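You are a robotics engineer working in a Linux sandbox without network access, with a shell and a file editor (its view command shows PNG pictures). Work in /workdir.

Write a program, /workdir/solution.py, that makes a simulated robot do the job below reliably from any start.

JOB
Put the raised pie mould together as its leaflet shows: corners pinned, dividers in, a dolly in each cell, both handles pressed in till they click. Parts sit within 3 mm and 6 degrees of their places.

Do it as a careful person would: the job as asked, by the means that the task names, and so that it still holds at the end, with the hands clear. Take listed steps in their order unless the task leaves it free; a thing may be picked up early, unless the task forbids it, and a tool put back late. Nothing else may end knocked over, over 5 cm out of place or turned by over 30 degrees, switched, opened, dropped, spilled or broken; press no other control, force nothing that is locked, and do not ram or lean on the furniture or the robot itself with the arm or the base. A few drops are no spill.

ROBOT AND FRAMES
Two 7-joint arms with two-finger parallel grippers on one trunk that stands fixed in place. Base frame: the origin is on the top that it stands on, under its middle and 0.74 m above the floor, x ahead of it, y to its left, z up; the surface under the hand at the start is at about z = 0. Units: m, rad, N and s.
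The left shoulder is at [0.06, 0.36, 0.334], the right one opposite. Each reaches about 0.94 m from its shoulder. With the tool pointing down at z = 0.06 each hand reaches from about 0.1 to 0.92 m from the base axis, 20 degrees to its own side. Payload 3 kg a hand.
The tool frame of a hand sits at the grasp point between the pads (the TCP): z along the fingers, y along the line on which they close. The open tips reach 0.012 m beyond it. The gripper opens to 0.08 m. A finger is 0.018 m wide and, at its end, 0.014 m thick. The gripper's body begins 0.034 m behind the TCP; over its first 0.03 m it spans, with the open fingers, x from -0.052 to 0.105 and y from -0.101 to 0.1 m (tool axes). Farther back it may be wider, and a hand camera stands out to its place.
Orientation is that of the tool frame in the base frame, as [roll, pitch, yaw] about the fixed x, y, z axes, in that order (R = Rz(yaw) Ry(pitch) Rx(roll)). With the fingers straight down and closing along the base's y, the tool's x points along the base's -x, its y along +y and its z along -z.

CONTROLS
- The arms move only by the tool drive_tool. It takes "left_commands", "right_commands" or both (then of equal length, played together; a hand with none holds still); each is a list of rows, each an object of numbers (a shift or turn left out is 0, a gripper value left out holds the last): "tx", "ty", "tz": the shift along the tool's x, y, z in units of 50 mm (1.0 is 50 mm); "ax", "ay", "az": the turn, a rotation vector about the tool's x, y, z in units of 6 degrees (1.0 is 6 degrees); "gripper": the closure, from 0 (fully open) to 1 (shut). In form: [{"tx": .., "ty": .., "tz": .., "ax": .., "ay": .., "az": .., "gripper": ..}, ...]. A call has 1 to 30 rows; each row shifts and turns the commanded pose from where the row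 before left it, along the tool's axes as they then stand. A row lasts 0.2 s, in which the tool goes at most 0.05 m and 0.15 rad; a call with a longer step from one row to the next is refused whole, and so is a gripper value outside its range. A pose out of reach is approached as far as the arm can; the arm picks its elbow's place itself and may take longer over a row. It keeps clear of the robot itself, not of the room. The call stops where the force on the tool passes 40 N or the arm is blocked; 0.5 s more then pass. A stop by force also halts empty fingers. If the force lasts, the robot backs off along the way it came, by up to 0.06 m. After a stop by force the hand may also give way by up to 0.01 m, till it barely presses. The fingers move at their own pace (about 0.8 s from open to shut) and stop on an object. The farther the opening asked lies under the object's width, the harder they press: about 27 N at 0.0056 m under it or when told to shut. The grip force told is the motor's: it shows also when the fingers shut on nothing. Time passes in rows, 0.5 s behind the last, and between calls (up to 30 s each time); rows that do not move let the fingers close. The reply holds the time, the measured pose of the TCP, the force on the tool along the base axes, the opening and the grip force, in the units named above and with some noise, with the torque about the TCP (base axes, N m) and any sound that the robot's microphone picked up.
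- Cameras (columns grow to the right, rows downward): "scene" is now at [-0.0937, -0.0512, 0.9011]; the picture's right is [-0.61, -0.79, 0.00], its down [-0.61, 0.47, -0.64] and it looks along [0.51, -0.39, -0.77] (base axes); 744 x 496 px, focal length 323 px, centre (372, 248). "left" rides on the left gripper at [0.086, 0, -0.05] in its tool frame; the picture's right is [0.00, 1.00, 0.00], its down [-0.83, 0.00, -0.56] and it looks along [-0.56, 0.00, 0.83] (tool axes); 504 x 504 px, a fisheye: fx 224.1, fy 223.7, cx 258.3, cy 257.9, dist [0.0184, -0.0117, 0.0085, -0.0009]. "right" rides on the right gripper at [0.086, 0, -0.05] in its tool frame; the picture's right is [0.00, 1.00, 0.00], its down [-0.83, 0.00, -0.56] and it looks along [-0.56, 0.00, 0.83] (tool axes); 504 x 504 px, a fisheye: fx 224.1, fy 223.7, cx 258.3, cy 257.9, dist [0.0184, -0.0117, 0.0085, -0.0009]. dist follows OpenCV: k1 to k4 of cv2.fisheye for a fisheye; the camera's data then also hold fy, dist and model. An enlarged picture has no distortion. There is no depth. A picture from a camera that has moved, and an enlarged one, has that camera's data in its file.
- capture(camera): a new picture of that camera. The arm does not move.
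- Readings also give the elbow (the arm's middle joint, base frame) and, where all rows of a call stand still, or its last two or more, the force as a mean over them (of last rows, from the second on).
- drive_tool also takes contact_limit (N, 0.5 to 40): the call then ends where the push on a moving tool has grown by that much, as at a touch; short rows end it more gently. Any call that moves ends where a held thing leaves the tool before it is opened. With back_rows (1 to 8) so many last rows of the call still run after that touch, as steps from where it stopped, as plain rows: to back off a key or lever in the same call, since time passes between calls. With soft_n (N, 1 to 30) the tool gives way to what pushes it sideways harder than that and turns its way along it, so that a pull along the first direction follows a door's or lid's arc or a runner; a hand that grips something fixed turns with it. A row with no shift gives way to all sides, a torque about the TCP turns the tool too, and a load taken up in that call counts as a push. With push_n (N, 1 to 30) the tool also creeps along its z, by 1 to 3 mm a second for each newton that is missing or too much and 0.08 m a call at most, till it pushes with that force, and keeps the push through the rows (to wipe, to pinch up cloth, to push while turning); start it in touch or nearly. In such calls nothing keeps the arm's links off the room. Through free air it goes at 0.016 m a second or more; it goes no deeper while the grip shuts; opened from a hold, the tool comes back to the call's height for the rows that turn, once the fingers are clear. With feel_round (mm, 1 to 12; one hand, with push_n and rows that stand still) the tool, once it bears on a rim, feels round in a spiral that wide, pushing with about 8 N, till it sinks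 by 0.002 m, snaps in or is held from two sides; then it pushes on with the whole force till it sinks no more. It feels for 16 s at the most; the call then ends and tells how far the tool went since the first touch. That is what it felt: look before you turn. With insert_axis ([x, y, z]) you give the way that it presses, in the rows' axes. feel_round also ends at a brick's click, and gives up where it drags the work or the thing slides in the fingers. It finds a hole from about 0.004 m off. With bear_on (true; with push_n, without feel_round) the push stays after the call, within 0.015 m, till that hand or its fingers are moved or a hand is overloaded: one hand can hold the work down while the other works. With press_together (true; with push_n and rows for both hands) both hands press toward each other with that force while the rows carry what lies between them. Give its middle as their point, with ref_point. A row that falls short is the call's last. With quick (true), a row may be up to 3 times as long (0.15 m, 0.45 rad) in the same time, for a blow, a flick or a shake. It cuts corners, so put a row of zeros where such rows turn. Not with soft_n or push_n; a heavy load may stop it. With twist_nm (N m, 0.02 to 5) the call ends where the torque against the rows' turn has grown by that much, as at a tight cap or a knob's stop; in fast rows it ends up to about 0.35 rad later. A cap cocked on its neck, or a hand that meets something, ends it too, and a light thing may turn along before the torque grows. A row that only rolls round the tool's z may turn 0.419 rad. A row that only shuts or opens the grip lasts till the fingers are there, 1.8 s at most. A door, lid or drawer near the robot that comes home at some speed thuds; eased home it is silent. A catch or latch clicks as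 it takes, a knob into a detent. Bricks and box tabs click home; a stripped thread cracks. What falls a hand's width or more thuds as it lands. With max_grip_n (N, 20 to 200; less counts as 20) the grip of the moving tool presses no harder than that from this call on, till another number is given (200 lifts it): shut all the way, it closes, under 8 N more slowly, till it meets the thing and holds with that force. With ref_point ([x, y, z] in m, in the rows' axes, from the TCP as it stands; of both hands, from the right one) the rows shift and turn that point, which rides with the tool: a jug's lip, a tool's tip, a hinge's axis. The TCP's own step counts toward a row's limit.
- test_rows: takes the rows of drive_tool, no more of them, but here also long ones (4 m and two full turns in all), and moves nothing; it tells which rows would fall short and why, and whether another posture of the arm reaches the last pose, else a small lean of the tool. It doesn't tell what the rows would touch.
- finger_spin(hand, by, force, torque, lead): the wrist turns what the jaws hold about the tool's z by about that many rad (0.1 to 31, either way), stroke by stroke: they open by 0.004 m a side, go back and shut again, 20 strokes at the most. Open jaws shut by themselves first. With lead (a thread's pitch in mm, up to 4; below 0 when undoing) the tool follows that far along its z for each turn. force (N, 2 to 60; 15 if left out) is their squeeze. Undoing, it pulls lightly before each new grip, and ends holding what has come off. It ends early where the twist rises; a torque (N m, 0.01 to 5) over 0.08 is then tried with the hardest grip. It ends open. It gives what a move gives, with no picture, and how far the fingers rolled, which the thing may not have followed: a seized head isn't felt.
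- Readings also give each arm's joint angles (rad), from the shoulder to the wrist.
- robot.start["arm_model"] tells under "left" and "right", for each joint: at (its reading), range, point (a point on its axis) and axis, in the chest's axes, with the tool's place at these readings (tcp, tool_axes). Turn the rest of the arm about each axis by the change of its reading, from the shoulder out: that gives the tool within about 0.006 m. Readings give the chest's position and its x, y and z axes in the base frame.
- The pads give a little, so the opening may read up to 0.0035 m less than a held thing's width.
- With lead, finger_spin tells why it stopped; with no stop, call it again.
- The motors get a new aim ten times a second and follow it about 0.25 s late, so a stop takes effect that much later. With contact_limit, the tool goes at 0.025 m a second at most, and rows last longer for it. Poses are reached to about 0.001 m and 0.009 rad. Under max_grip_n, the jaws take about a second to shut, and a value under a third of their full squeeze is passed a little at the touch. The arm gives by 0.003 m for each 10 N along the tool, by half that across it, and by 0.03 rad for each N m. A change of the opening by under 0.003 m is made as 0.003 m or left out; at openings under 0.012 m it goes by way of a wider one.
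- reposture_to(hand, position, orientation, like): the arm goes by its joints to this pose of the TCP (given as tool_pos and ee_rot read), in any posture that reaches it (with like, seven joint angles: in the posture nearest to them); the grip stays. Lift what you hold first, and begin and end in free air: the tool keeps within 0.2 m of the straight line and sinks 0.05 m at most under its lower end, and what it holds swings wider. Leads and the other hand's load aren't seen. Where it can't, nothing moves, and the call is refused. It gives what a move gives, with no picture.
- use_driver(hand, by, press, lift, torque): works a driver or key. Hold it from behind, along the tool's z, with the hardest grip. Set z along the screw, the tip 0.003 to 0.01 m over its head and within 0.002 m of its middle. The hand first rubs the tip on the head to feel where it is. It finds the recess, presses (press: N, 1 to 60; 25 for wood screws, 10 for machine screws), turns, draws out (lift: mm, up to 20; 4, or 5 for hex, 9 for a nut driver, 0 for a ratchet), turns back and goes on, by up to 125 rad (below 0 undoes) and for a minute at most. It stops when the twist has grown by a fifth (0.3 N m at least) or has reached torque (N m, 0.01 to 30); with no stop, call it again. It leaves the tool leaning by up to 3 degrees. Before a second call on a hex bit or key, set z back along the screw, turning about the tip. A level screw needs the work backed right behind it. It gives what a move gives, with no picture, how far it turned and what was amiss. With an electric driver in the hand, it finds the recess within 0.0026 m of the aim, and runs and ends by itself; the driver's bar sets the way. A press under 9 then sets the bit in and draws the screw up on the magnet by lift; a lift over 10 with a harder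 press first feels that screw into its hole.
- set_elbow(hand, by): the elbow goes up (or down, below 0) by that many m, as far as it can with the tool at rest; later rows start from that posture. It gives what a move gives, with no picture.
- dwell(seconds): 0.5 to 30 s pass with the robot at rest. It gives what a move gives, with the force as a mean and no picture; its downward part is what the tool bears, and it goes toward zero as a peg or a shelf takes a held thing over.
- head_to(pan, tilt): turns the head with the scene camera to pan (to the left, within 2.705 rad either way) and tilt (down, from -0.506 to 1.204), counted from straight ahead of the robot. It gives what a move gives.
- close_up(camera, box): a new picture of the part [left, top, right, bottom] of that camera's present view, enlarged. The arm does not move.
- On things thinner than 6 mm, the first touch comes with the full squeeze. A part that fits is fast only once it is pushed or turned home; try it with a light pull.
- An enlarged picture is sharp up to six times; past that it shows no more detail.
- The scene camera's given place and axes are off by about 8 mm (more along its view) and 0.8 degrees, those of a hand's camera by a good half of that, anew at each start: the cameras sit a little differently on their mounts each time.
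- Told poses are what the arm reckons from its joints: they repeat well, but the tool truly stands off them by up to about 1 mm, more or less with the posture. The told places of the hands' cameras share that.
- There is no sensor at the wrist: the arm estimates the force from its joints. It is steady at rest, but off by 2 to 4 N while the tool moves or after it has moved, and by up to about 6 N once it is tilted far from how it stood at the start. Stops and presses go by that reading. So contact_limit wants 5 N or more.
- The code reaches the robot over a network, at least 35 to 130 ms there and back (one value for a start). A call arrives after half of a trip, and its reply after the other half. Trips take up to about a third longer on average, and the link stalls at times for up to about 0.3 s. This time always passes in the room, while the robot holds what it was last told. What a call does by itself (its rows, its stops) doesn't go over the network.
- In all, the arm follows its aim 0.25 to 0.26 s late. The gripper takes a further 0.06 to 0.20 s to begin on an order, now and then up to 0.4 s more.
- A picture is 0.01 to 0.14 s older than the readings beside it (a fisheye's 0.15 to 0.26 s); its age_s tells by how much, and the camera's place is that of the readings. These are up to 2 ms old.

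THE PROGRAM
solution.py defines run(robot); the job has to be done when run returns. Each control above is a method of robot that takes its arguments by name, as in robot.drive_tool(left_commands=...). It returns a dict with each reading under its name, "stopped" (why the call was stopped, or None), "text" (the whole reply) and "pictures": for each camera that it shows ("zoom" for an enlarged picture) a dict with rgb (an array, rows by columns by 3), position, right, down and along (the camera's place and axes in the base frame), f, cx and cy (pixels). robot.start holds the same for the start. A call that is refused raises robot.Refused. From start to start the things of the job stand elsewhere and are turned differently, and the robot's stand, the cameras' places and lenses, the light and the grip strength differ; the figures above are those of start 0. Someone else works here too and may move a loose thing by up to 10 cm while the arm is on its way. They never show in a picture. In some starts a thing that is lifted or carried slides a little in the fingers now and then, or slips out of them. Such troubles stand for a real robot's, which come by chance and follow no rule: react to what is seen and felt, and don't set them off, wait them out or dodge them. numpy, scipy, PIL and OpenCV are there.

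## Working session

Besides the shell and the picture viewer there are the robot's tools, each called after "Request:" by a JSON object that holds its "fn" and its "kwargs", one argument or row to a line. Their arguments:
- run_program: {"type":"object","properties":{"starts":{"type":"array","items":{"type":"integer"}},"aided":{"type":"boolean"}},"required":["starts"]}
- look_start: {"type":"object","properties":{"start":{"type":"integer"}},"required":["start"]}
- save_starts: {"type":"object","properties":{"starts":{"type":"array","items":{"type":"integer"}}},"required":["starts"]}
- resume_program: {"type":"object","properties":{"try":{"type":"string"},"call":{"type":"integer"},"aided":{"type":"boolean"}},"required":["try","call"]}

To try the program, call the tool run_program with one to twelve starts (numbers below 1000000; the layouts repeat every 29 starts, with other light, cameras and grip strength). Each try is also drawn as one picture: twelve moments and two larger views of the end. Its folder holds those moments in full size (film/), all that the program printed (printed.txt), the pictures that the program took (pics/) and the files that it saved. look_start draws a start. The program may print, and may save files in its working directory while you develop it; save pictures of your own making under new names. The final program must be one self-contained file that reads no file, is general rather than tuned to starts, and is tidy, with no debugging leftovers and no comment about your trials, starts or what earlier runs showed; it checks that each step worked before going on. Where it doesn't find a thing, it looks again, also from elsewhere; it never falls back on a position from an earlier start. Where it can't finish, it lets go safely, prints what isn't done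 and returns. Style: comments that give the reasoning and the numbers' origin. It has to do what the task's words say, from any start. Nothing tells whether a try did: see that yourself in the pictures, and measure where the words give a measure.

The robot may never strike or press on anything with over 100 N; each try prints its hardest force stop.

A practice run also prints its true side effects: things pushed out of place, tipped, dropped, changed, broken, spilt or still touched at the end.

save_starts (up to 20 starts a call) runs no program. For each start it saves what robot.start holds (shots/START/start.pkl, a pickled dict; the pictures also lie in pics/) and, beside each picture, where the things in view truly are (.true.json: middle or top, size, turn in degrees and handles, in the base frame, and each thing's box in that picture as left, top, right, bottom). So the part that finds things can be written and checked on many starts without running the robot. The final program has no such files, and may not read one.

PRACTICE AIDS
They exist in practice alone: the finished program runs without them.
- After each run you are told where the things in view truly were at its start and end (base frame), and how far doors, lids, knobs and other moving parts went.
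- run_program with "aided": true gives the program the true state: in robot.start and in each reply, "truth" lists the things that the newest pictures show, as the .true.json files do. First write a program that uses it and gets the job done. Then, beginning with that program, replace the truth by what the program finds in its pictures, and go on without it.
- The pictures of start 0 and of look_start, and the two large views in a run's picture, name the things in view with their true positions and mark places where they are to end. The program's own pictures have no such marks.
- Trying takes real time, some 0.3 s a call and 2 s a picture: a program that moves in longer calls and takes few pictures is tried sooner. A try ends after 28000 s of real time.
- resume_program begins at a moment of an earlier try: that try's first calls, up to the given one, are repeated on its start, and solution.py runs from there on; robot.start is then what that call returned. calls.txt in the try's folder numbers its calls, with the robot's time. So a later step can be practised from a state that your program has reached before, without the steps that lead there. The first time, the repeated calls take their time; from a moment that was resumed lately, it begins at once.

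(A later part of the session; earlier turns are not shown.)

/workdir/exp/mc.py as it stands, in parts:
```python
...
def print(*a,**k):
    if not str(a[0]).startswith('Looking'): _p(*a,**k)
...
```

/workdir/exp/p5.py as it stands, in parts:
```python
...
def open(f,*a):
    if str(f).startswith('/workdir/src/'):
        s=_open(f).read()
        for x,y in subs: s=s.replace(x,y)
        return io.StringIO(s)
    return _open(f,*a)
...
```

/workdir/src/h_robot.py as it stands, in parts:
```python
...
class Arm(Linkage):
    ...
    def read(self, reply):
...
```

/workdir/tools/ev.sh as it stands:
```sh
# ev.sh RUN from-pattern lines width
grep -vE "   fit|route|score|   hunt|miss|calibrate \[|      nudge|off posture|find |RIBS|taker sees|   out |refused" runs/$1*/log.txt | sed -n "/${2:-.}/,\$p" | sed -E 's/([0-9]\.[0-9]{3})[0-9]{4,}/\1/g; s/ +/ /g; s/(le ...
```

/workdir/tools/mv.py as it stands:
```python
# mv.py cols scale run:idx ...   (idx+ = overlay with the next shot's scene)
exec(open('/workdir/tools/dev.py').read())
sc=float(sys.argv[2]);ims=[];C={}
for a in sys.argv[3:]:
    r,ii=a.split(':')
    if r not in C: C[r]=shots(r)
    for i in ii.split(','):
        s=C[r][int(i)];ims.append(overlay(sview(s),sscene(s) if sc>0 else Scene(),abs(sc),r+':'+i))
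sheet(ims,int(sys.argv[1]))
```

```bash
cd /workdir; sh tools/ev.sh 050_start192 "MOVE handle" 400 140 | grep -v "press\|HEARD\|tow" | head -48; grep "limit at" runs/050_start192/log.txt | cut -c1-150
```

```text
[109] MOVE handle base [-0.12 0. ] cost 4.4 lean 0.30 t 847.5
[111] gap 0.0481 [-0.1 1.6 0.8]
[114] binds 5.933 [-1.2 3.5 -1.1]
[114] binds 5.828 [0.3 2.2 2.5]
[114] FEEL time: 887.5 right joints allow a turn about the tool's z of: [2.967, -4.014] the right tool went since the first touch: [0.0026, 
[114] STOP stopped in row 2 (right hand): it sank and bears again, or is held from two sides; the commanded pose is now the measured one [-1
[114] seat [-0.059 3.044 -2.556] [-0.9 1. -0.2]
[116] MOVE handle block [-0.041 -0.047] cost 1.9 lean 0.00 t 897.0
[118] gap 0.0159 [ 0.3 1.4 -0.7]
[121] seat [ 0.724 0.399 -0.574] [0.8 1. 0.4]
[121] MOVE handle base [0.12 0. ] cost 7.5 lean -0.10 t 955.9
[123] gap 0.0475 [1.1 1.1 0.2]
[123] STOP stopped (right hand): the held thing left the tool; the commanded pose is now the measured one [0. 2.9 1. ] 0.0
[123] TROUBLE the arm was stopped on its way
[130] SEEK handle [ 0.399 -0.56 0.015] [-0.028 0.748 0.663] 0 0
[133] SEEK handle [ 0.125 -0.659 0.008] [-0.006 -0.953 -0.304] 0.421 100.521
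[133] PICK 5.387 0.044 [-0.005 -0.008 0.017] [0.01 0.972 0.236]
[134] STALE
[134] PICK 3.407 0.041 [-0.001 -0.005 0.018] [-0.007 0.99 0.14 ]
[135] STALE
[135] PICK 2.963 0.038 [-0.001 -0.008 0.019] [0.046 0.999 0.015]
[137] pinch [ 0.236 -0.103 -0.612] [ 1.8 1.9 -0.6]
[137] gap 0.0381 [ 2.3 1.6 -0.6]
[138] HOLD handle [-1.422 0.194 -0.996] [-0.023 0.02 -0.006] 0.66 110 same 0.46 63
[138] PASS left 26.657 0.048 [0. 0. 0.017] [ 0. -0.869 0.495] True
[139] HOLD handle [-0.676 0.042 -0.415] [-0.008 0.004 0.004] 0.59 100 same 0.60 96
[141] gap 0.0481 [-0.9 -2.5 -3. ]
[142] HOLD handle [-0.975 -0.181 0.326] [0.014 0. 0.021] 0.41 155 same 0.66 144
[142] PASS right 6.928 0.016 [0. 0. 0.024] [-0.199 0. -0.98 ] False
[143] HOLD handle [ 0.069 1.376 -0.996] [-0.017 -0.016 -0.024] 0.67 142 same 0.59 135
[145] gap 0.0159 [-2.1 0.7 -0.2]
[146] HOLD handle [-0.394 0.5 0.564] [0. 0.025 0.003] 0.78 109 same 0.72 98
[146] MOVE handle block [-0.041 -0.047] cost 0.8 lean 0.20 t 1205.2
[149] binds 9.705 [4.1 2.6 2.2]
[149] binds 9.305 [ 3. 2.3 -0.8]
[149] FEEL time: 1243.0 right joints allow a turn about the tool's z of: [1.571, -5.411] the right tool went since the first touch: [-0.0001
[149] seat [-4.077 -0.015 0.49 ] [ 0.8 0.7 -0.6]
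[153] MOVE handle base [0.12 0. ] cost 11.9 lean -0.10 t 1259.5
[155] gap 0.0475 [1. 1.8 0.7]
[155] STOP stopped (right hand): the force on the tool passed its limit at 72 N (the readings are from after the stop); the commanded pose i
[155] TROUBLE the arm was stopped on its way
[160] HOLD handle [-0.124 0.082 -0.233] [-0.008 0.006 -0.005] 0.80 124 same 0.79 117
[161] HOLD handle [-0.124 0.089 -0.225] [-0.008 0.006 -0.004] 0.79 125 same 0.80 117
[161] PASS left 26.040 0.016 [-0. 0. 0.016] [0.322 0. 0.947] True
[162] HOLD handle [ 0.092 0.304 -0.323] [-0.002 0.011 -0.002] 0.68 118 same 0.77 112
[164] gap 0.0159 [ 1.2 -2.3 0. ]
[165] HOLD handle [-1.801 1.151 2.01 ] [-0.007 -0.002 -0.014] 0.63 88 same 0.55 58
[165] PASS right 5.582 0.048 [0. 0. 0.024] [-0. -0.199 -0.98 ] False
[155] STOP stopped (right hand): the force on the tool passed its limit at 72 N (the readings are from after the stop); the commanded pose is now the 
```

```bash
cd /workdir; export OMP_NUM_THREADS=1; grep -E "^\[(153|155|160|16[5-8]|17[0-9])\]" runs/050_start192/log.txt | grep -v "   fit\|hunt\|score" | sed -E 's/([0-9]\.[0-9]{3})[0-9]{4,}/\1/g; s/ +/ /g' | cut -c1-200; python - <<'E'
exec(open('/workdir/tools/dev.py').read())
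L=[l.rstrip() for l in open('/workdir/runs/050_start192/calls.txt')];P=[i for i,l in enumerate(L) if l.split()[-1] in('capture','close_up')]
print(*L[P[154]:P[155]+1],sep=' | ')
E
python tools/mv.py 3 1.0 050_start192:155,165,166,167,168,176; cat /tmp/mc0.txt
```

```text
[153] MOVE handle base [0.12 0. ] cost 11.9 lean -0.10 [ 1.1 1. -1.7 2.6 1.3 1.2 -1.3] [ 1.3 0.5 -1.5 3. 2.3 0.5 -2.4] t 1259.5
[153] route 7
[153] off posture [-0.013 -0.053 0.02 0.002 -0.033 -0.044 0.019] 0.016
[155] miss [-0.1 0. -0.3] lag [-0.8 0.2] [2. 4. 1.] [1. 1.8 0.7]
[155] gap 0.0475 [1. 1.8 0.7]
[155] route 417
[155] off posture [ 0.008 0.056 0.012 0.01 -0.012 0.045 0.049] 0.019
[155] STOP stopped (right hand): the force on the tool passed its limit at 72 N (the readings are from after the stop); the commanded pose is now the measured on [-0.5 3.4 2.5] 0.0475
[155] TROUBLE the arm was stopped on its way
[155] route 0
[155] route 95
[155] off posture [-0.064 0.044 0.084 0.017 -0.112 0.025 0.172] 0.025
[160] HOLD handle [-0.124 0.082 -0.233] [-0.008 0.006 -0.005] 0.80 124 same 0.79 117
[165] HOLD handle [-1.801 1.151 2.01 ] [-0.007 -0.002 -0.014] 0.63 88 same 0.55 58
[165] PASS right 5.582 0.048 [0. 0. 0.024] [-0. -0.199 -0.98 ] False
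[165] route 0
[165] route 0
[165] route 0
[166] HOLD handle [ 1.851 0.368 -0.469] [0.001 0.003 0.004] 0.62 78 same 0.53 75
[167] taker sees [ 0.622 0.841 -0.044] 0.603
[168] taker sees [-0.436 0.066 -0.074] 0.505
[168] gap 0.0481 [0. 2.2 2.2]
[168] route 0
[170] HOLD handle [-0.595 -0. 0.55 ] [0.006 0.006 0.015] 0.46 91 same 0.53 78
[170] PASS left 26.390 0.016 [0.003 0. 0.021] [0.201 0. 0.979] True
[170] route 0
[170] route 0
[170] route 7
[171] HOLD handle [-0.161 0.545 0.388] [-0.003 0.013 -0.009] 0.44 124 same 0.43 92
[172] taker sees [0.464 1.328 0.452] 0.503
[173] taker sees [ 0.003 -0.06 -0.166] 0.518
[173] gap 0.0159 [-0.7 -2.5 -0.7]
[173] route 0
[174] HOLD handle [-0.775 0.343 0.957] [-0.011 0.034 0.001] 0.61 88 same 0.43 43
[174] PASS right 5.669 0.048 [0. 0. 0.024] [-0. -0.199 -0.98 ] False
[174] route 0
[174] route 0
[174] route 0
[175] HOLD handle [-2.456 -0.145 0.477] [ 0.001 -0.037 -0. ] 0.62 89 same 0.55 78
[176] taker sees [ 0.913 -0.437 0.528] 0.647
[177] taker sees [ 0.792 -0.207 -1.673] 0.482
[177] gap 0.0483 [-1.4 1. 3.1]
[177] route 0
[178] HOLD handle [-1.746 0.269 1.752] [-0.032 0.02 -0.016] 0.57 110 same 0.56 61
[179] HOLD handle [-0.095 0.432 -0.126] [0.013 0.006 0.019] 0.46 114 same 0.56 109
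[179] PASS left 26.176 0.016 [0.003 0. 0.021] [0.201 0. 0.979] True
[179] route 0
[179] route 0
[179] route 10
617 1274.4 s close_up | 618 1276.5 s drive_tool | 619 1278.3 s drive_tool | 620 1280.0 s drive_tool | 621 1281.8 s drive_tool | 622 1286.3 s reposture_to | 623 1287.4 s reposture_to | 624 1288.2 s drive_tool | 625 1289.1 s reposture_to | 626 1292.8 s reposture_to | 627 1295.9 s reposture_to | 628 1298.8 s reposture_to | 629 1299.0 s capture
0  49s
```

View /workdir/view/a.png

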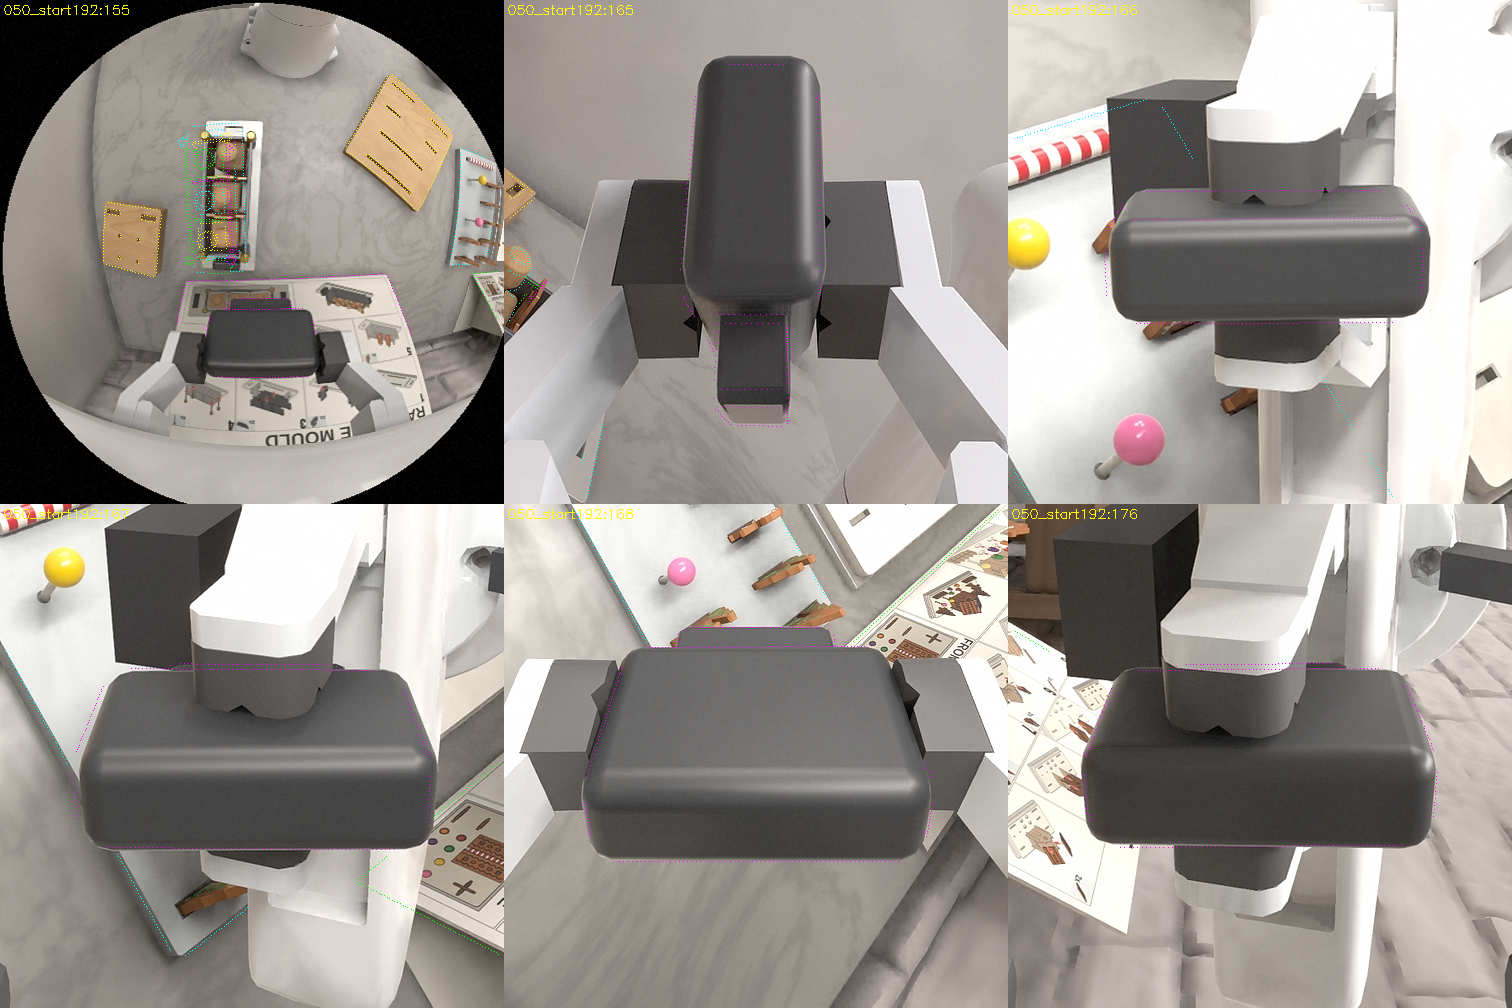

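```bash
cd /workdir; export OMP_NUM_THREADS=1; ls runs/050_start192 | head -20; cat tools/build.py; grep -h "off posture" runs/04[3-9]*/log.txt runs/05*/log.txt | awk '{print $NF}' | sort -n | awk '{a[NR]=$1} END{print NR, a[int(NR/2)], a[int(NR*.9)], a[NR]}'; cat runs/04[3-9]*/calls.txt runs/05*/calls.txt | grep -c reposture; grep -h "off posture" runs/050*/log.txt | cut -c1-90 | head -12; grep -B3 -H "STOP stopped (.*limit at" runs/0[1-5]*/log.txt | cut -c1-170 | grep -v " fit "
```

```text
calls.txt
film
film.png
log.txt
moves.txt
pics
printed.txt
shots.pkl
shots1.pkl
shots2.pkl
shots3.pkl
shots4.pkl
shots5.pkl
solution.py
"""build.py dev|final [extra.py]: concatenates src/*.py into solution.py"""
import sys,glob,re
mode=sys.argv[1]
s=''.join(open(f).read().strip('\n')+'\n\n\n' for f in sorted(glob.glob('/workdir/src/*.py'))).rstrip('\n')+'\n'
if mode=='final':
    s='\n'.join(l for l in s.split('\n') if not re.match(r'\s*(note|keep)\(',l) and not l.endswith('#dev'))
else:
    s+='\n\n'+open('/workdir/tools/devhooks.py').read()
    for f in sys.argv[2:]: s+='\n\n'+open(f).read()
compile(s,'solution.py','exec')
open('/workdir/solution.py','w').write(s)
664 0.020739711295852652 0.06747727308309742 0.6305460428200623
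9895
[7] off posture [-0.012 -0.048  0.008  0.005  0.017 -0.035 -0.02 ] 0.015984365528099547
[34] off posture [ 0.43  -0.002 -0.429  0.001 -0.01  -0.004  0.004] 0.034124245688276454
[54] off posture [-0.011 -0.054  0.006  0.007  0.017 -0.045 -0.024] 0.018040675254827256
[60] off posture [ 0.022  0.047 -0.036  0.001 -0.044 -0.009  0.04 ] 0.018042055014825545
[60] off posture [-0.007  0.11  -0.034  0.011 -0.056 -0.084  0.057] 0.03808883715709777
[95] off posture [-0.033 -0.052  0.036  0.    -0.026 -0.046  0.01 ] 0.016771605379800828
[95] off posture [-0.002 -0.053  0.008 -0.001 -0.028 -0.048  0.   ] 0.01634258308178815
[95] off posture [ 0.007 -0.048 -0.004 -0.    -0.017 -0.038 -0.   ] 0.01561336580293275
[8] off posture [ 0.016 -0.044 -0.006  0.002 -0.015 -0.043  0.011] 0.015288961016838564
[58] off posture [-0.021  0.088  0.023 -0.006 -0.062  0.039  0.061] 0.028112959452377132
[68] off posture [-0.059  0.034  0.052 -0.005  0.036  0.029 -0.039] 0.01763087996493327
[68] off posture [-0.092  0.027  0.096 -0.001  0.048  0.004 -0.052] 0.01896776429034787
runs/019_start108/log.txt-[15] route 37
runs/019_start108/log.txt-[15] off posture [-1.674  0.844  0.025  0.15   0.577  1.449  0.587]
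runs/019_start108/log.txt-[15] refused it found no way there; nothing [-1.817 -0.806 -0.358  2.297  2.136  1.192 -1.276] [-0.67   0.13   0.69   2.852  2.785 -0.405  0.06 
runs/019_start108/log.txt:[15] STOP stopped (right hand): the force on the tool passed its limit at 85 N (the readings are from after the stop); the commanded pose is now
--
runs/039_start136/log.txt-[193]    seat [-0.95   1.218 -0.355] [-0.4  0.7  1.2]
runs/039_start136/log.txt-[193] MOVE handle base [0.12 0.  ] cost 5.6 lean 0.30 [-0.1 -0.2 -0.4  2.6 -0.1  1.  -0.1] [-0.7  0.3  0.2  2.6 -2.6 -0.4 -2.6] t 1351.6
runs/039_start136/log.txt-[193] route 85
runs/039_start136/log.txt:[193] STOP stopped (right hand): the force on the tool passed its limit at 86 N (the readings are from after the stop); the commanded pose is no
--
runs/044_start151/log.txt-[74]    hunt short wall [0.12 0.09 0.09 0.08] [ 0.624 -0.578  0.039]
runs/044_start151/log.txt-[74]    hunt short wall [0.03 0.03 0.02 0.01] [ 0.698 -0.392  0.032]
runs/044_start151/log.txt-[74] route 69
runs/044_start151/log.txt:[74] STOP stopped (right hand): the force on the tool passed its limit at 113 N (the readings are from after the stop); the commanded pose is no
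--
runs/050_start192/log.txt-[155]    gap 0.0475 [1.  1.8 0.7]
runs/050_start192/log.txt-[155] route 417
runs/050_start192/log.txt-[155] off posture [ 0.008  0.056  0.012  0.01  -0.012  0.045  0.049] 0.019553621839782896
runs/050_start192/log.txt:[155] STOP stopped (right hand): the force on the tool passed its limit at 72 N (the readings are from after the stop); the commanded pose is no
```

```bash
cd /workdir; wc -l /tmp/mc0.txt; grep -c . /tmp/mc0.txt; grep FAIL /tmp/mc0.txt | head -20; tail -3 /tmp/mc0.txt; ps aux | grep mc.py | head -3; ls runs/050_start192 | head; wc -l src/*.py
```

```text
1 /tmp/mc0.txt
1
0  49s
agent     7228  0.0  0.0   4320  2688 ?        S    08:02   0:00 grep mc.py
calls.txt
film
film.png
log.txt
moves.txt
pics
printed.txt
shots.pkl
shots1.pkl
shots2.pkl
   107 src/a_head.py
   110 src/b_shape.py
   260 src/c_parts.py
   153 src/d_view.py
   360 src/e_scene.py
   207 src/e_stray.py
   205 src/f_arm.py
   330 src/g_plan.py
   299 src/g_rescue.py
   146 src/h_robot.py
   726 src/i_job.py
  2903 total
```

```bash
cd /workdir; cat src/i_job.py
```

```text
# ------------------------------------------------------------------------------- job

TOUCH = 8       # N; the force reading wanders by up to 4 N in a move
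EMPTY = 0.0015  # fingers that shut further hold nothing: the thinnest part has 3 mm


class Job:
    def __init__(self, robot):
        self.arm, self.left = Arm(robot, "right"), Arm(robot, "left")
        self.arm.other, self.left.other = self.left, self.arm
        self.scene = scene = Scene()
        _state['scene'] = self.scene  #dev
        self.failures = 0  # of the present step
        self.troubles = Trouble, robot.Refused
        # What is still to be found on the table, each with the kit that stands in it.
        self.unseen = [(Thing("leaflet", LEAFLET), []) for _ in range(2)]
        self.unseen += [(scene.base, []), (scene.rack, IN_RACK), (Thing("tray", TRAY), []),
                        (scene.block, IN_BLOCK)]
        self.unseen += [(Thing(DOLLY.name, DOLLY.shape, kind=DOLLY), []) for _ in range(3)]

    @property
    def held(self):
        return self.scene.load(self.arm)

    @property
    def bar(self):
        """Support below which a thing counts as moved; less once a new search has confirmed it."""
        return max(SURE - 0.06 * self.failures, 0.3)

    # ---- getting about

    def room(self, arm):
        load = self.scene.load(arm)
        return Room(self.scene, arm, arm.gap, load, load and (load.shape, load.local))

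    def travel(self, q, arm=None):
        arm = arm or self.arm
        arm.over, room = None, self.room(arm)
        for _ in range(3):
            exact = all(map(arm.go, Route(room, arm.q, q).find()))
            there = np.allclose(arm.aim, arm.chain(q)[8])
            if exact or there and np.isfinite(strain(room, arm.q[None])[0]):
                arm.over = arm.aim
                return self.feel_grip()
        arm.shunned.append(q)
        raise Trouble("the arm does not take the posture that was planned")

    def visit(self, poses):
        """Go to the handiest of some poses of the tool; False if the arm reaches none."""
        room = self.room(self.arm)
        q = np.vstack([np.zeros((0, 7))] + [self.arm.postures(T) for T in poses])
        if len(q):
            cost = strain(room, q) + 0.2 * norm(q - self.arm.q) + abs(q[:, 2])
            cost[room.for_hand(self.arm.chain(q)[:, 8]) < 0.02] = np.inf
            # A picture is not worth the wide swing into a posture with the shoulder flipped.
            cost[(abs(q[:, 0]) > 2) | (abs(q[:, 2]) > 1.3)] = np.inf
            if np.isfinite(cost.min()):
                self.travel(q[cost.argmin()])
                return True
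        return False

    def approach(self, T):
        """Go down to T: quickly above the tallest things, then feeling the way."""
        arm = self.arm
        quick = backed(T, max(0.108 - self.room(arm).hand.lowest(T[None])[0], 0.004))
        free = quick[2, 3] > arm.aim[2, 3] - 0.015 or arm.line(quick)
        if not (free and arm.line(T, contact_limit=TOUCH)):
            raise Trouble("the hand met something on its way down")
        if apart(arm.tool, T) > 0.004:
            arm.shunned.append(arm.q)
            raise Trouble("the arm fell short")

    def lower(self, T, point, close):
        """Go down to T so that a point of the tool ends close to its line; False at a touch.

        The joints' friction leaves a miss that hardly changes while the way stays the same.
        So the hand steps aside first, and always arrives from above.
        """
        arm, aim = self.arm, T
        for _ in range(4):
            lag = (apply(arm.aim, point) - apply(arm.tool, point))[:2]
            aim = flat(*0.6 * (lag - (aim - T)[:2, 3])) @ aim
            above = backed(aim, max(apart(arm.aim, aim), 0.006))
            if not arm.line(above, aim, contact_limit=TOUCH):
                return False
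            miss = apply(T, point) - apply(arm.tool, point)
            note('      miss', (miss * 1000).round(1), 'lag', (lag * 1000).round(1), (turn_of(inv(T) @ arm.tool) * 1000).round(), arm.force)
            if norm(miss) > 0.005:
                arm.shunned.append(arm.q)
                raise Trouble("the arm fell short")
            if norm(miss[:2]) < close:
                break
        return True

    def rise(self):
        """Go back up to the height from which the hand came."""
        arm = self.arm
        if arm.over is not None and arm.over[2, 3] > arm.aim[2, 3] + 0.002:
            steep = (backed(arm.aim, 1) - arm.aim)[2, 3]
            if not arm.line(backed(arm.aim, (arm.over - arm.aim)[2, 3] / steep)):
                self.feel_grip()
                raise Trouble("the hand was stopped on its way up")

    # ---- looking

    def overview(self, again):
        """Whole pictures from above the table; the second time from other sides."""
        views = []
        for y in (-0.42, -0.18, 0.08) if not again else (0.0, -0.3, -0.46, -0.7):
            views += self.picture_from_above(y, again)
        return views

    def picture_from_above(self, y, again=False):
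        # 0.34 m up the hand is above the leaflets, and the camera sees the table's whole depth.
        poses = [flat(0.42, y, 0.34) @ hand_down(PI, 0.3)]
        if again:
            poses = [flat(x, y, 0.28) @ hand_down(yaw, 0.4)
                     for x in (0.3, 0.38) for yaw in (-PI / 2, 0, PI / 2)]
        ready = self.visit(poses) and (self.arm.calibrated or self.arm.calibrate())
        return [self.arm.look()] if ready else []

    def survey(self):
        """Find whatever is not known yet, or no longer where it was."""
        scene, views = self.scene, []
        for again in (False, True):
            views += self.overview(again)
            if not views:
                continue
            if scene.side is UNSEEN:
                scene.side = TopView(views).table_side() or UNSEEN
            if scene.side is not UNSEEN and scene.side < -0.73 and not again:
                views += self.picture_from_above(-0.6)
            scene.first_views = scene.first_views or views[:]
            missing = self.find_all(TopView(views, self.held))
            if not missing and scene.side is not UNSEEN:
                return
        raise Trouble(f"the {missing or 'edge of the table'} is not to be seen")

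    def find_all(self, top):
        """Bring the scene up to date from a top view; returns the name of what is missing."""
        scene = self.scene
        for thing in scene.present():
            if thing.astray and not thing.holder:
                scene.lose(thing)
            elif not thing.holder:
                fit = scene.measure_on_table(thing, top.nearest(thing.pose))
                if fit.support > SURE:
                    thing.put(on_table(fit.pose), None)
                elif thing.shape not in (LEAFLET, TRAY) and not scene.find(thing, top, True):
                    if not thing.kind:
                        return thing.name
                    scene.lose(thing)
        while self.unseen:
            thing, kit = self.unseen[0]
            group = [thing] + [Thing(kind.name, kind.shape, T, thing, kind) for kind, T in kit]
            scene.things += group
            if not scene.find(thing, top, False):
                del scene.things[-len(group):]
                if thing.shape not in (LEAFLET, TRAY) or not scene.things:  # not the other kit's
                    return thing.name
            elif thing.shape is LEAFLET:  # its easel stands at the back wall
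                scene.back = min(scene.back, thing.corners()[:, 0].max())
            elif thing.shape in (RACK, TRAY):
                scene.left = thing.corners()[:, 1].max() + 0.02
            del self.unseen[0]
        lost = itertools.chain((part for part in scene.things if part.lost), self.knocked_over(top))
        return next((part.name for part in lost if not self.seek(part, top)), None)

    def knocked_over(self, top):
        """Once something has fallen: yield the parts that no longer stand where they stood."""
        scene = self.scene
        holders = [scene.rack, scene.block] + [scene.base] * bool(scene.loose(PIN))  # then it is firm
        for part in scene.present() if any(thing.fell for thing in scene.things) else ():
            fit = functools.partial(scene.measure, part, spread=part.kind and part.kind.play)
            if part.holder in holders and fit(top.nearest(part.pose)).support < LIKELY:
                views = self.look_round(part, part.pose)
                if views and fit(views).support < 0.3:
                    note('KNOCKED', part.name)
                    scene.lose(part)
                    yield part

    def look_round(self, part, T):
        """Close pictures of a part at T from three sides, each about 25 degrees off the vertical."""
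        views, middle = [], apply(T, part.shape.middle())
        size = norm(np.ptp(part.shape.corners(), axis=0)) / 2 + 0.025
        self.arm.open_to(0.08)
        for side in np.arange(3) * 2 * PI / 3 + PI:
            for off in 0.1, 0.04:
                eye = flat(*middle[:2], 0.22 + middle[2], side) @ flat(off) @ flat(yaw=-side)
                poses = [eye @ hand_down(yaw, lean) @ pose(-self.arm.mount[:3, 3])
                         for yaw in np.arange(12) * PI / 6 for lean in (0.1, 0.4, 0.7)]
                if self.visit([P for P in poses
                               if unit(apply(inv(P @ self.arm.mount), middle))[2] > 0.92]):
                    views.append(self.arm.look(middle + size * SIDES))
                    break
        return views

    def seek(self, part, top):
        """Find a lost part, however it lies: look closely wherever it seems to be."""
        scene = self.scene
        for guess in itertools.islice(suspects(scene, part, top), 5):
            views = self.look_round(part, guess)
            part.not_at.append(apply(guess, part.shape.middle()))
            if views:
                fit = Hunt(scene, part, views).close_in(guess)
                note('SEEK', part.name, apply(fit.pose, part.shape.middle()), fit.pose[2, :3], fit.support, fit.evidence)
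                if fit.support > (LIKELY if len(views) > 1 else SURE):
                    part.put(fit.pose, None)
                    scene.settle(part, scene.right_way_round(part, views))
                    part.not_at.clear()
                    return True
        return False

    def prepare(self):
        """Park the left arm, find the kit and measure where the hand's camera sits."""
        left = self.left
        if abs(left.q - REST).max() > 0.3:  # draw it in before it swings
            self.travel(np.r_[left.q[0], -0.3, 0, 2.1, 0, 1.3, left.q[6]], left)
            self.travel(REST, left)
        self.survey()

    def locate(self, thing):
        """Measure anew, from above, where a thing is; returns the picture."""
        view = self.arm.look(thing.corners())
        if thing.astray:
            fit = self.scene.measure_freely(thing, [view], [thing.pose], 1)
        else:
            thing.put(on_table(thing.pose), None)
            fit = self.scene.measure_on_table(thing, [view])
            if fit.support < self.bar:  # what stands in it has some play
                fit = self.scene.measure_on_table(thing, [view], alone=True)
        if fit.support < self.bar - 0.1 * thing.astray:
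            raise Trouble(f"the {thing.name} is not where it was")
        thing.put(self.scene.rested(thing, fit.pose), thing.holder)
        return view

    def slipped(self):
        """The parts that a hand should hold, but on which its fingers have shut too far."""
        return [part for arm in (self.arm, self.left) for part in self.scene.riders(arm)
                if arm.gap < 0.5 * part.width]

    def feel_grip(self):
        for part in self.slipped():
            raise Trouble(f"the {part.name} has slipped out of the fingers")

    def see_hold(self, part):
        """Measure from scratch how a part sits in a hand: slid, swung or, if round, spun."""
        hand = part.holder
        view = hand.look(part.corners())
        guesses = [raised(part.pose, -z * MM) for z in (0, 7, 14)]
        guesses += [hand.tool @ pose(turn=swing * Y) @ part.local for swing in (-0.3, -0.15, 0.15, 0.3)]
        spins = [flat(yaw=k * PI / 6) for k in ((0, -1, 1) if part.kind is DOLLY else [0])]
        same = self.scene.measure(part, [view], STEADY)
        fit = self.scene.measure_freely(part, [view], [T @ spin for T in guesses for spin in spins])
        note('HOLD', part.name, (inv(hand.tool) @ fit.pose - part.local)[:3] @ np.r_[part.shape.middle(), 1] * 1000, turn_of(inv(hand.tool) @ fit.pose @ inv(part.local)), '%.2f %d same %.2f %d' % (fit.support, fit.evidence, same.support, same.evidence))
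        if fit.support > LIKELY and fit.evidence > 1.15 * same.evidence:  # clearly better
            part.put(fit.pose, hand)
            part.taken = part.local
        return view

    def see_grip(self, view):
        """Measure how the held part sits in the fingers: as before, slid or twisted.

        Seen edge-on or half hidden, a part fits the picture in many poses.  So the old pose
        is given up only where its edges are missing and another pose fits clearly better.
        """
        arm, part = self.arm, self.held
        self.feel_grip()
        part.put(arm.tool @ part.taken, arm)
        pads = flat(*arm.tool[:3, 3], np.arctan2(-arm.tool[0, 1], arm.tool[1, 1]))
        fit = functools.partial(self.scene.measure, part, [view], pivot=pads)
        roll = 14 if part.kind is PIN else 5  # flat pads align all but a pin's short head
        best = fit((1.5, 0.6, 1.2, roll, 10, 6), starts=[np.eye(4)] * 4)
        slides = [flat(z=z * MM) for z in (13, 7, -6, -10, -13, -16, -20, -26)]
        others = fit((1.5, 0.6, 2.2, roll, 12, 6), starts=slides), fit(TWISTED, starts=[np.eye(4)] * 3)
        other = max(others, key=lambda f: f.support)
        if other.support > max(1.13 - best.doubt, SURE):
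            best, part.taken = other, inv(arm.tool) @ other.pose
            note('   SLID', others.index(other))
        # From above the camera judges heights to 4 mm only; the slot it stood in tells better.
        part.put(raised(best.pose, (arm.tool @ part.taken - best.pose)[2, 3]), arm)

    # ---- moving a part

    def grasp(self, plan):
        """Shut the fingers on a part; returns where it stood, or None if the plan is stale."""
        arm, scene, part = self.arm, self.scene, plan.part
        slotted = bool(part.holder) and not part.astray
        arm.open_to(plan.width + TAKE_PLAY)
        self.travel(plan.over_part)
        planned = part.pose
        above = self.locate(part.holder if slotted else part)
        if apart(planned, part.pose) > 0.01 or norm(turn_of(inv(planned) @ part.pose)) > 0.12:
            note('STALE')
            return None

        def grip():  # the pads set upright a part that leans in its slot
            return (part.pose if part.astray else upright(part.pose, plan.grip[2, 3])) @ plan.grip
< truncated lines 299-414 >
...@ plan.grip
        if apart(T, planned) > 0.005 or norm(turn_of(inv(planned) @ T)) > 0.1:
            note('STALE')
            return
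        try:
            for by in 0.045, 0:  # the taker aims by its own camera, which shares its arm's error
                if sighted:
                    views.append(taker.look(part.corners()))
                    fit = scene.measure(part, views[1:], NEARLY, pivot=T, starts=[np.eye(4)] * 4)
                    note('   taker sees', (inv(T) @ fit.pose @ plan.grip)[:3, 3] * 1000, fit.support)
                    T = fit.pose @ plan.grip if fit.support > 0.3 else T
                if not taker.line(drawn(T, by + 0.035), drawn(T, by), contact_limit=TOUCH):
                    raise Trouble(f"the {taker.name} hand met the {part.name} too early")
            grip = inv(scene.right_way_round(part, views)) @ part.pose @ plan.grip
            self.shut(taker, plan)
        except Trouble:
            self.leave(taker, plan.width)
            raise
        width, part.width, part.astray, part.taken = part.width, plan.width, plan.pinch, inv(grip)
        part.put(taker.tool @ part.taken, taker)
        self.leave(giver, width)

    def insert(self, plan):
        """Lower the held part into its place; True if it went all the way."""
        arm, scene, part, holder = self.arm, self.scene, plan.part, plan.holder

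        def goal(above):
            return pose_of(holder) @ plan.place @ flat(z=above) @ inv(part.local)

        def height():
            self.feel_grip()
            return (part.pose - pose_of(holder) @ plan.place)[2, 3]

        def look_down(by):
            view = arm.look(np.vstack([part.corners(), part.corners() - [0, 0, by]]))
            self.see_grip(view)
            return view

        gates = part.kind.gates
        if holder is not scene.base:  # a slot in the wood, or the bare table
            gates = [holder.shape.bounds()[1][2] - plan.place[2, 3] if holder else 0.008]
        look_down(0.015)
        above = self.locate(holder) if holder else None
        self.approach(goal(gates[0] + 0.009))
        view = look_down(height())
        if holder:  # by its own edges: what stands in it has half a millimetre of play
            holder.put(scene.measure(holder, [above, view], STEADY, alone=True).pose, None)
        short = early(part.kind, inv(part.local))

        def sink(force):
            # The hand aims too deep, so that it is the seat that stops it, and slowly at the end.
            levels = [short] if short else np.array([4, 2, 0, -2, -4, -8]) * MM
            steps = [raised(arm.aim, level - height()) for level in levels if level < height()]
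            return not steps or arm.line(*steps, contact_limit=force)

        def stuck():
            """On a rim.  A part that binds deep down is left in, or it would lift a wall out."""
            note('   binds', height() * 1000, arm.force) if height() > short + 0.004 else 0
            return height() > min(gates[-1] / 2, 0.025)

        if all(self.lower(goal(gate + 0.003), part.local[:3, 3], 0.0007) for gate in gates):
            sink(TOUCH)
        if holder and stuck():  # a chamfer that meets the rim has to nudge the loose base first
            sink(TOUCH + 4)
        for _ in range(2):      # a pin has two knuckles to find
            if holder and stuck() and arm.feel_in(12):
                sink(TOUCH)
            else:
                break
        note('   seat', (inv(pose_of(holder) @ plan.place) @ part.pose)[:3, 3] * 1000, arm.force)
        seated = not stuck() and height() > short - 0.005
        arm.line(arm.tool)
        return seated

    def press(self, done):
        """Push down by 2 mm (7 N) at a time till done() holds; a catch takes up to 25 N."""
        arm = self.arm
        for _ in range(14):
            if done() or arm.force[2] > 30 or not arm.line(raised(arm.aim, -0.002)):
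                break
            note('   press', arm.tool[2, 3], arm.force, arm.clicks)
        arm.line(arm.tool)
        return done()

    def let_go(self, top, width):
        """Open the fingers and draw their tips a centimetre above the given height."""
        arm = self.arm
        arm.open_to(width + PUT_PLAY)
        if not arm.line(backed(arm.aim, top + 0.012 - fingertip(arm.aim)[2]), step=0.008):
            raise Trouble("the fingers caught on something")

    def put(self, plan):
        arm, scene, part = self.arm, self.scene, plan.part
        clicks, in_base = arm.clicks, plan.holder is scene.base
        for _ in range(2):
            self.travel(plan.over_place)
            if self.insert(plan) or arm.clicks > clicks:
                break
            if not arm.line(raised(arm.aim, 0.015), step=0.003, contact_limit=20):
                self.feel_grip()
                break  # it sticks: the rest is done from the top
            self.rise()
        else:
            raise Trouble(f"the {part.name} does not go into its place")
        short, top = early(part.kind, inv(part.local)), part.corners()[:, 2].max()
        pushed = (part.pose - pose_of(plan.holder) @ plan.place)[:2, 3]
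        if in_base and part.kind is HANDLE:
            part.clicked = self.press(lambda: arm.clicks > clicks)
        if in_base and part.kind is LONG:  # at the inner sides of their slots they wedge a divider
            arm.line(pose(0.0012 * part.pose[:3, 1]) @ arm.aim)
        part.put(pose_of(plan.holder) @ plan.place, plan.holder)
        self.let_go(top, plan.width)
        if in_base:
            if norm(pushed) > 0.002:
                self.locate(scene.base)
            part.home = not short and (part.clicked or part.kind is not HANDLE) and self.sits(part)
            if not part.home:
                self.press_on_top(part)
        self.rise()

    def sits(self, part):
        """Whether the camera sees a part within the task's 3 mm and 6 degrees of its place."""
        fit = self.scene.measure(part, [self.arm.look(part.corners())], part.kind.play)
        return fit.support > LIKELY and norm(fit.x[:3]) < 0.003 and norm(fit.x[3:]) < np.radians(6)

    def press_on_top(self, part):
        """Press a part home with the shut fingertips, and feel that it stands at its height."""
        arm, clicks = self.arm, self.arm.clicks
        arm.open_to(0)
        if arm.gap > EMPTY:
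            raise Trouble("there is something between the fingers")
        top = apply(part.pose, part.shape.bounds()[1] * [0, 0, 1])
        T = pose(top - fingertip(arm.aim)) @ arm.aim
        arm.line(raised(T, (arm.aim - T)[2, 3]), raised(T, -0.008), contact_limit=TOUCH)
        if part.kind is HANDLE and not part.clicked:
            part.clicked = self.press(lambda: arm.clicks > clicks)
        elif (arm.tool - T)[2, 3] > 0.0015:
            self.press(lambda: (arm.tool - T)[2, 3] < 0.0005)
        note('   patted', (arm.tool - T)[2, 3], arm.force)
        if abs((arm.tool - T)[2, 3]) > 0.003:
            self.scene.lose(part)
            raise Trouble(f"the {part.name} does not sit in its place")
        if part.kind is HANDLE and not part.clicked:
            raise Trouble("the handle did not click")
        part.home = True

    def press_again(self, part):
        """Go back to a part that stands in its place but is not known to be home."""
        self.arm.open_to(0)
        self.travel(plan_press(self.scene, self.arm, part))
        self.locate(self.scene.base)
        self.press_on_top(part)
        self.rise()

    def tow(self, plan):
        """Drag the base by a part that stands in it."""
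        arm, base = self.arm, self.scene.base
        if self.grasp(plan) is None:
            raise Trouble("the base has been moved")
        start, end = on_table(base.pose), inv(base.pose) @ plan.place
        held = inv(start) @ arm.aim
        path = tow_path(start, np.r_[end[:2, 3], 0, yaw_of(end)])
        free = arm.line(*[T @ held for T in path], contact_limit=20)
        note('   towed', arm.force, arm.gap, arm.tool[:3, 3] - arm.aim[:3, 3])
        arm.line(arm.tool)
        base.put(on_table(arm.tool @ inv(held)), None)
        self.let_go(plan.part.corners()[:, 2].max(), plan.width)
        self.rise()
        self.locate(base)
        if not free:
            raise Trouble("the base did not slide freely")

    # ---- the whole

    def get_clear(self):
        """Take the hand up after a step that went wrong."""
        arm = self.arm
        arm.line(arm.aim)
        if not self.held:
            arm.open_to(arm.gap + PUT_PLAY)
        for part in self.scene.things:
            if part.lost or part in self.slipped() and part.holder.gap < EMPTY:
                self.scene.lose(part)
        for part in self.slipped():  # it has twisted round, and must not fall from up high
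            part.width, part.astray = float(part.holder.gap), True
            self.rise()
            self.lay_down(part)
        self.rise()
        if self.scene.things:
            self.travel(REST, self.left)

    def persist(self, step):
        """Do a step; after trouble look again and repeat it."""
        trouble = None
        for self.failures in range(9):
            try:
                if trouble:
                    print(f"Looking again, because {trouble}.")
                    note('TROUBLE', trouble)
                    self.get_clear()
                    self.survey()
                return step()
            except self.troubles as error:
                trouble = error
        raise trouble

    def make_room(self):
        """Drag the base to where the rest is easier to reach; False if it is best left alone."""
        parts = {part.kind: part for part in self.scene.riders(self.scene.base) if part.home}
        for part in parts.get(LONG, parts.get(SHORT)), parts.get(HANDLE):
            plan = part and plan_tow(self.scene, self.arm, part)
            if plan:
                self.tow(plan)
                return True
        return False

    def work_on(self, kind):
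        """Do the next thing that the parts of a kind need."""
        arm, scene = self.arm, self.scene
        for part in scene.riders(scene.base):
            if not part.home:
                self.press_again(part)
        in_vain = self.failures in (3, 6)  # time to change how a fallen part lies
        for part in scene.riders(self.left) + scene.riders(arm):
            if part.astray and in_vain:
                self.lay_down(part)
                return self.survey()
            if part.astray:
                return self.pass_over(part)
            self.see_hold(part)
        parts = sorted(scene.loose(kind), key=lambda part: -part.pose[1, 3])  # by the wall last
        parts = scene.riders(arm) or parts
        fallen = [part for part in parts if part.astray]
        plan = not in_vain and self.plan_rescue(fallen[0]) if fallen else plan_move(scene, arm, parts)
        if plan:
            note('PICK', plan.cost, plan.width, plan.grip[:3, 3], plan.grip[:3, 2]) if plan.pinch else note('MOVE', kind.name, plan.holder and plan.holder.name, plan.place[:2, 3], 'cost %.1f lean %.2f' % (plan.cost, np.arcsin(plan.grip[2, 0])), plan.over_part.round(1), plan.over_place.round(1), 't', _state['time'])
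            if not self.held:
                self.take(plan)
            if self.held and not plan.pinch:
                self.put(plan)
                if plan.part.fell:  # picking it up may have disturbed its neighbours
                    self.survey()
        elif fallen:
            self.nudge(fallen[0])
        elif self.held:
            self.pass_over(self.held)
        elif parts and not self.make_room():
            if parts[0].holder or self.failures < 2:
                raise Trouble(f"the hand has no way to move a {kind.name}")
            parts[0].astray = True  # hemmed in on the table: get it out as if it had fallen

    def plan_rescue(self, part):
        """What to take when a part has fallen; None if that part had better be pushed first."""
        arm, scene = self.arm, self.scene
        plan = tilt_of(part.pose) < 0.5 and plan_move(scene, arm, [part]) or plan_pick(scene, arm, part)
        # Above a cost of 7 a pinch is both shallow and askew: it is tried once pushes did no good.
        if plan and (not plan.pinch or plan.cost < 7 + 2 * part.nudges):
            return plan
        # Its fellows may be in the way; they go first, unless it lies in theirs.
        base, plan = Boxes.of([(BASE, scene.base.pose)]), None
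        if base.to_points(apply(part.pose, part.shape.points) * (X + Y)).min() > 0.02:
            plan = plan_move(scene, arm, [other for other in scene.loose(part.kind) if not other.astray])
        for dolly in scene.loose(DOLLY):  # one that hems it in is set aside
            if not (plan or dolly.astray) and apart(dolly.pose, part.pose) < 0.18:
                later, twin = scene.imagine()
                later.lose(twin[dolly])
                if outlook(later, arm, twin[part]) < 4:
                    plan = plan_aside(scene, arm, dolly, part.pose)
        return plan

    def undone(self):
        """The parts that are not home yet, in the leaflet's order."""
        return [part for kind in ORDER for part in self.scene.things
                if part.kind is kind and not part.home]

    def assemble(self):
        self.persist(self.prepare)
        towing = [SHORT, LONG, HANDLE]  # the first of each pair gives the hand a grip on the base
        for _ in range(100):  # fifteen parts, a few of them moved twice, and ample to spare
            if not self.undone():
                return
            kind = self.undone()[0].kind
            if kind in towing and [part.astray for part in self.scene.loose(kind)] == [False] and not self.held:
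                towing.remove(kind)
                self.persist(self.make_room)
            self.persist(functools.partial(self.work_on, kind))
        raise Trouble("the work does not get on")

    def withdraw(self):
        """Set down what the hand still holds, and take the hand well above the work."""
        with contextlib.suppress(*self.troubles):
            self.get_clear()
            plan = self.held and not self.held.astray and plan_aside(self.scene, self.arm, self.held)
            if plan:
                self.put(plan)
        with contextlib.suppress(*self.troubles):
            for part in self.scene.riders(self.arm) + self.scene.riders(self.left):
                self.lay_down(part)
        with contextlib.suppress(*self.troubles):
            self.picture_from_above(-0.3)


def run(robot):
    job = Job(robot)
    try:
        job.assemble()
        print("The mould is together: every part is in its place and both handles have clicked.")
    except job.troubles as trouble:
        left = collections.Counter(part.name for part in job.undone())
        names = ", ".join(f"{count} x {name}" for name, count in left.items())
        print(f"Not finished, because {trouble}. Not in place: {names or 'all parts'}.")
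        note('GAVE UP', trouble)
    job.withdraw()
```

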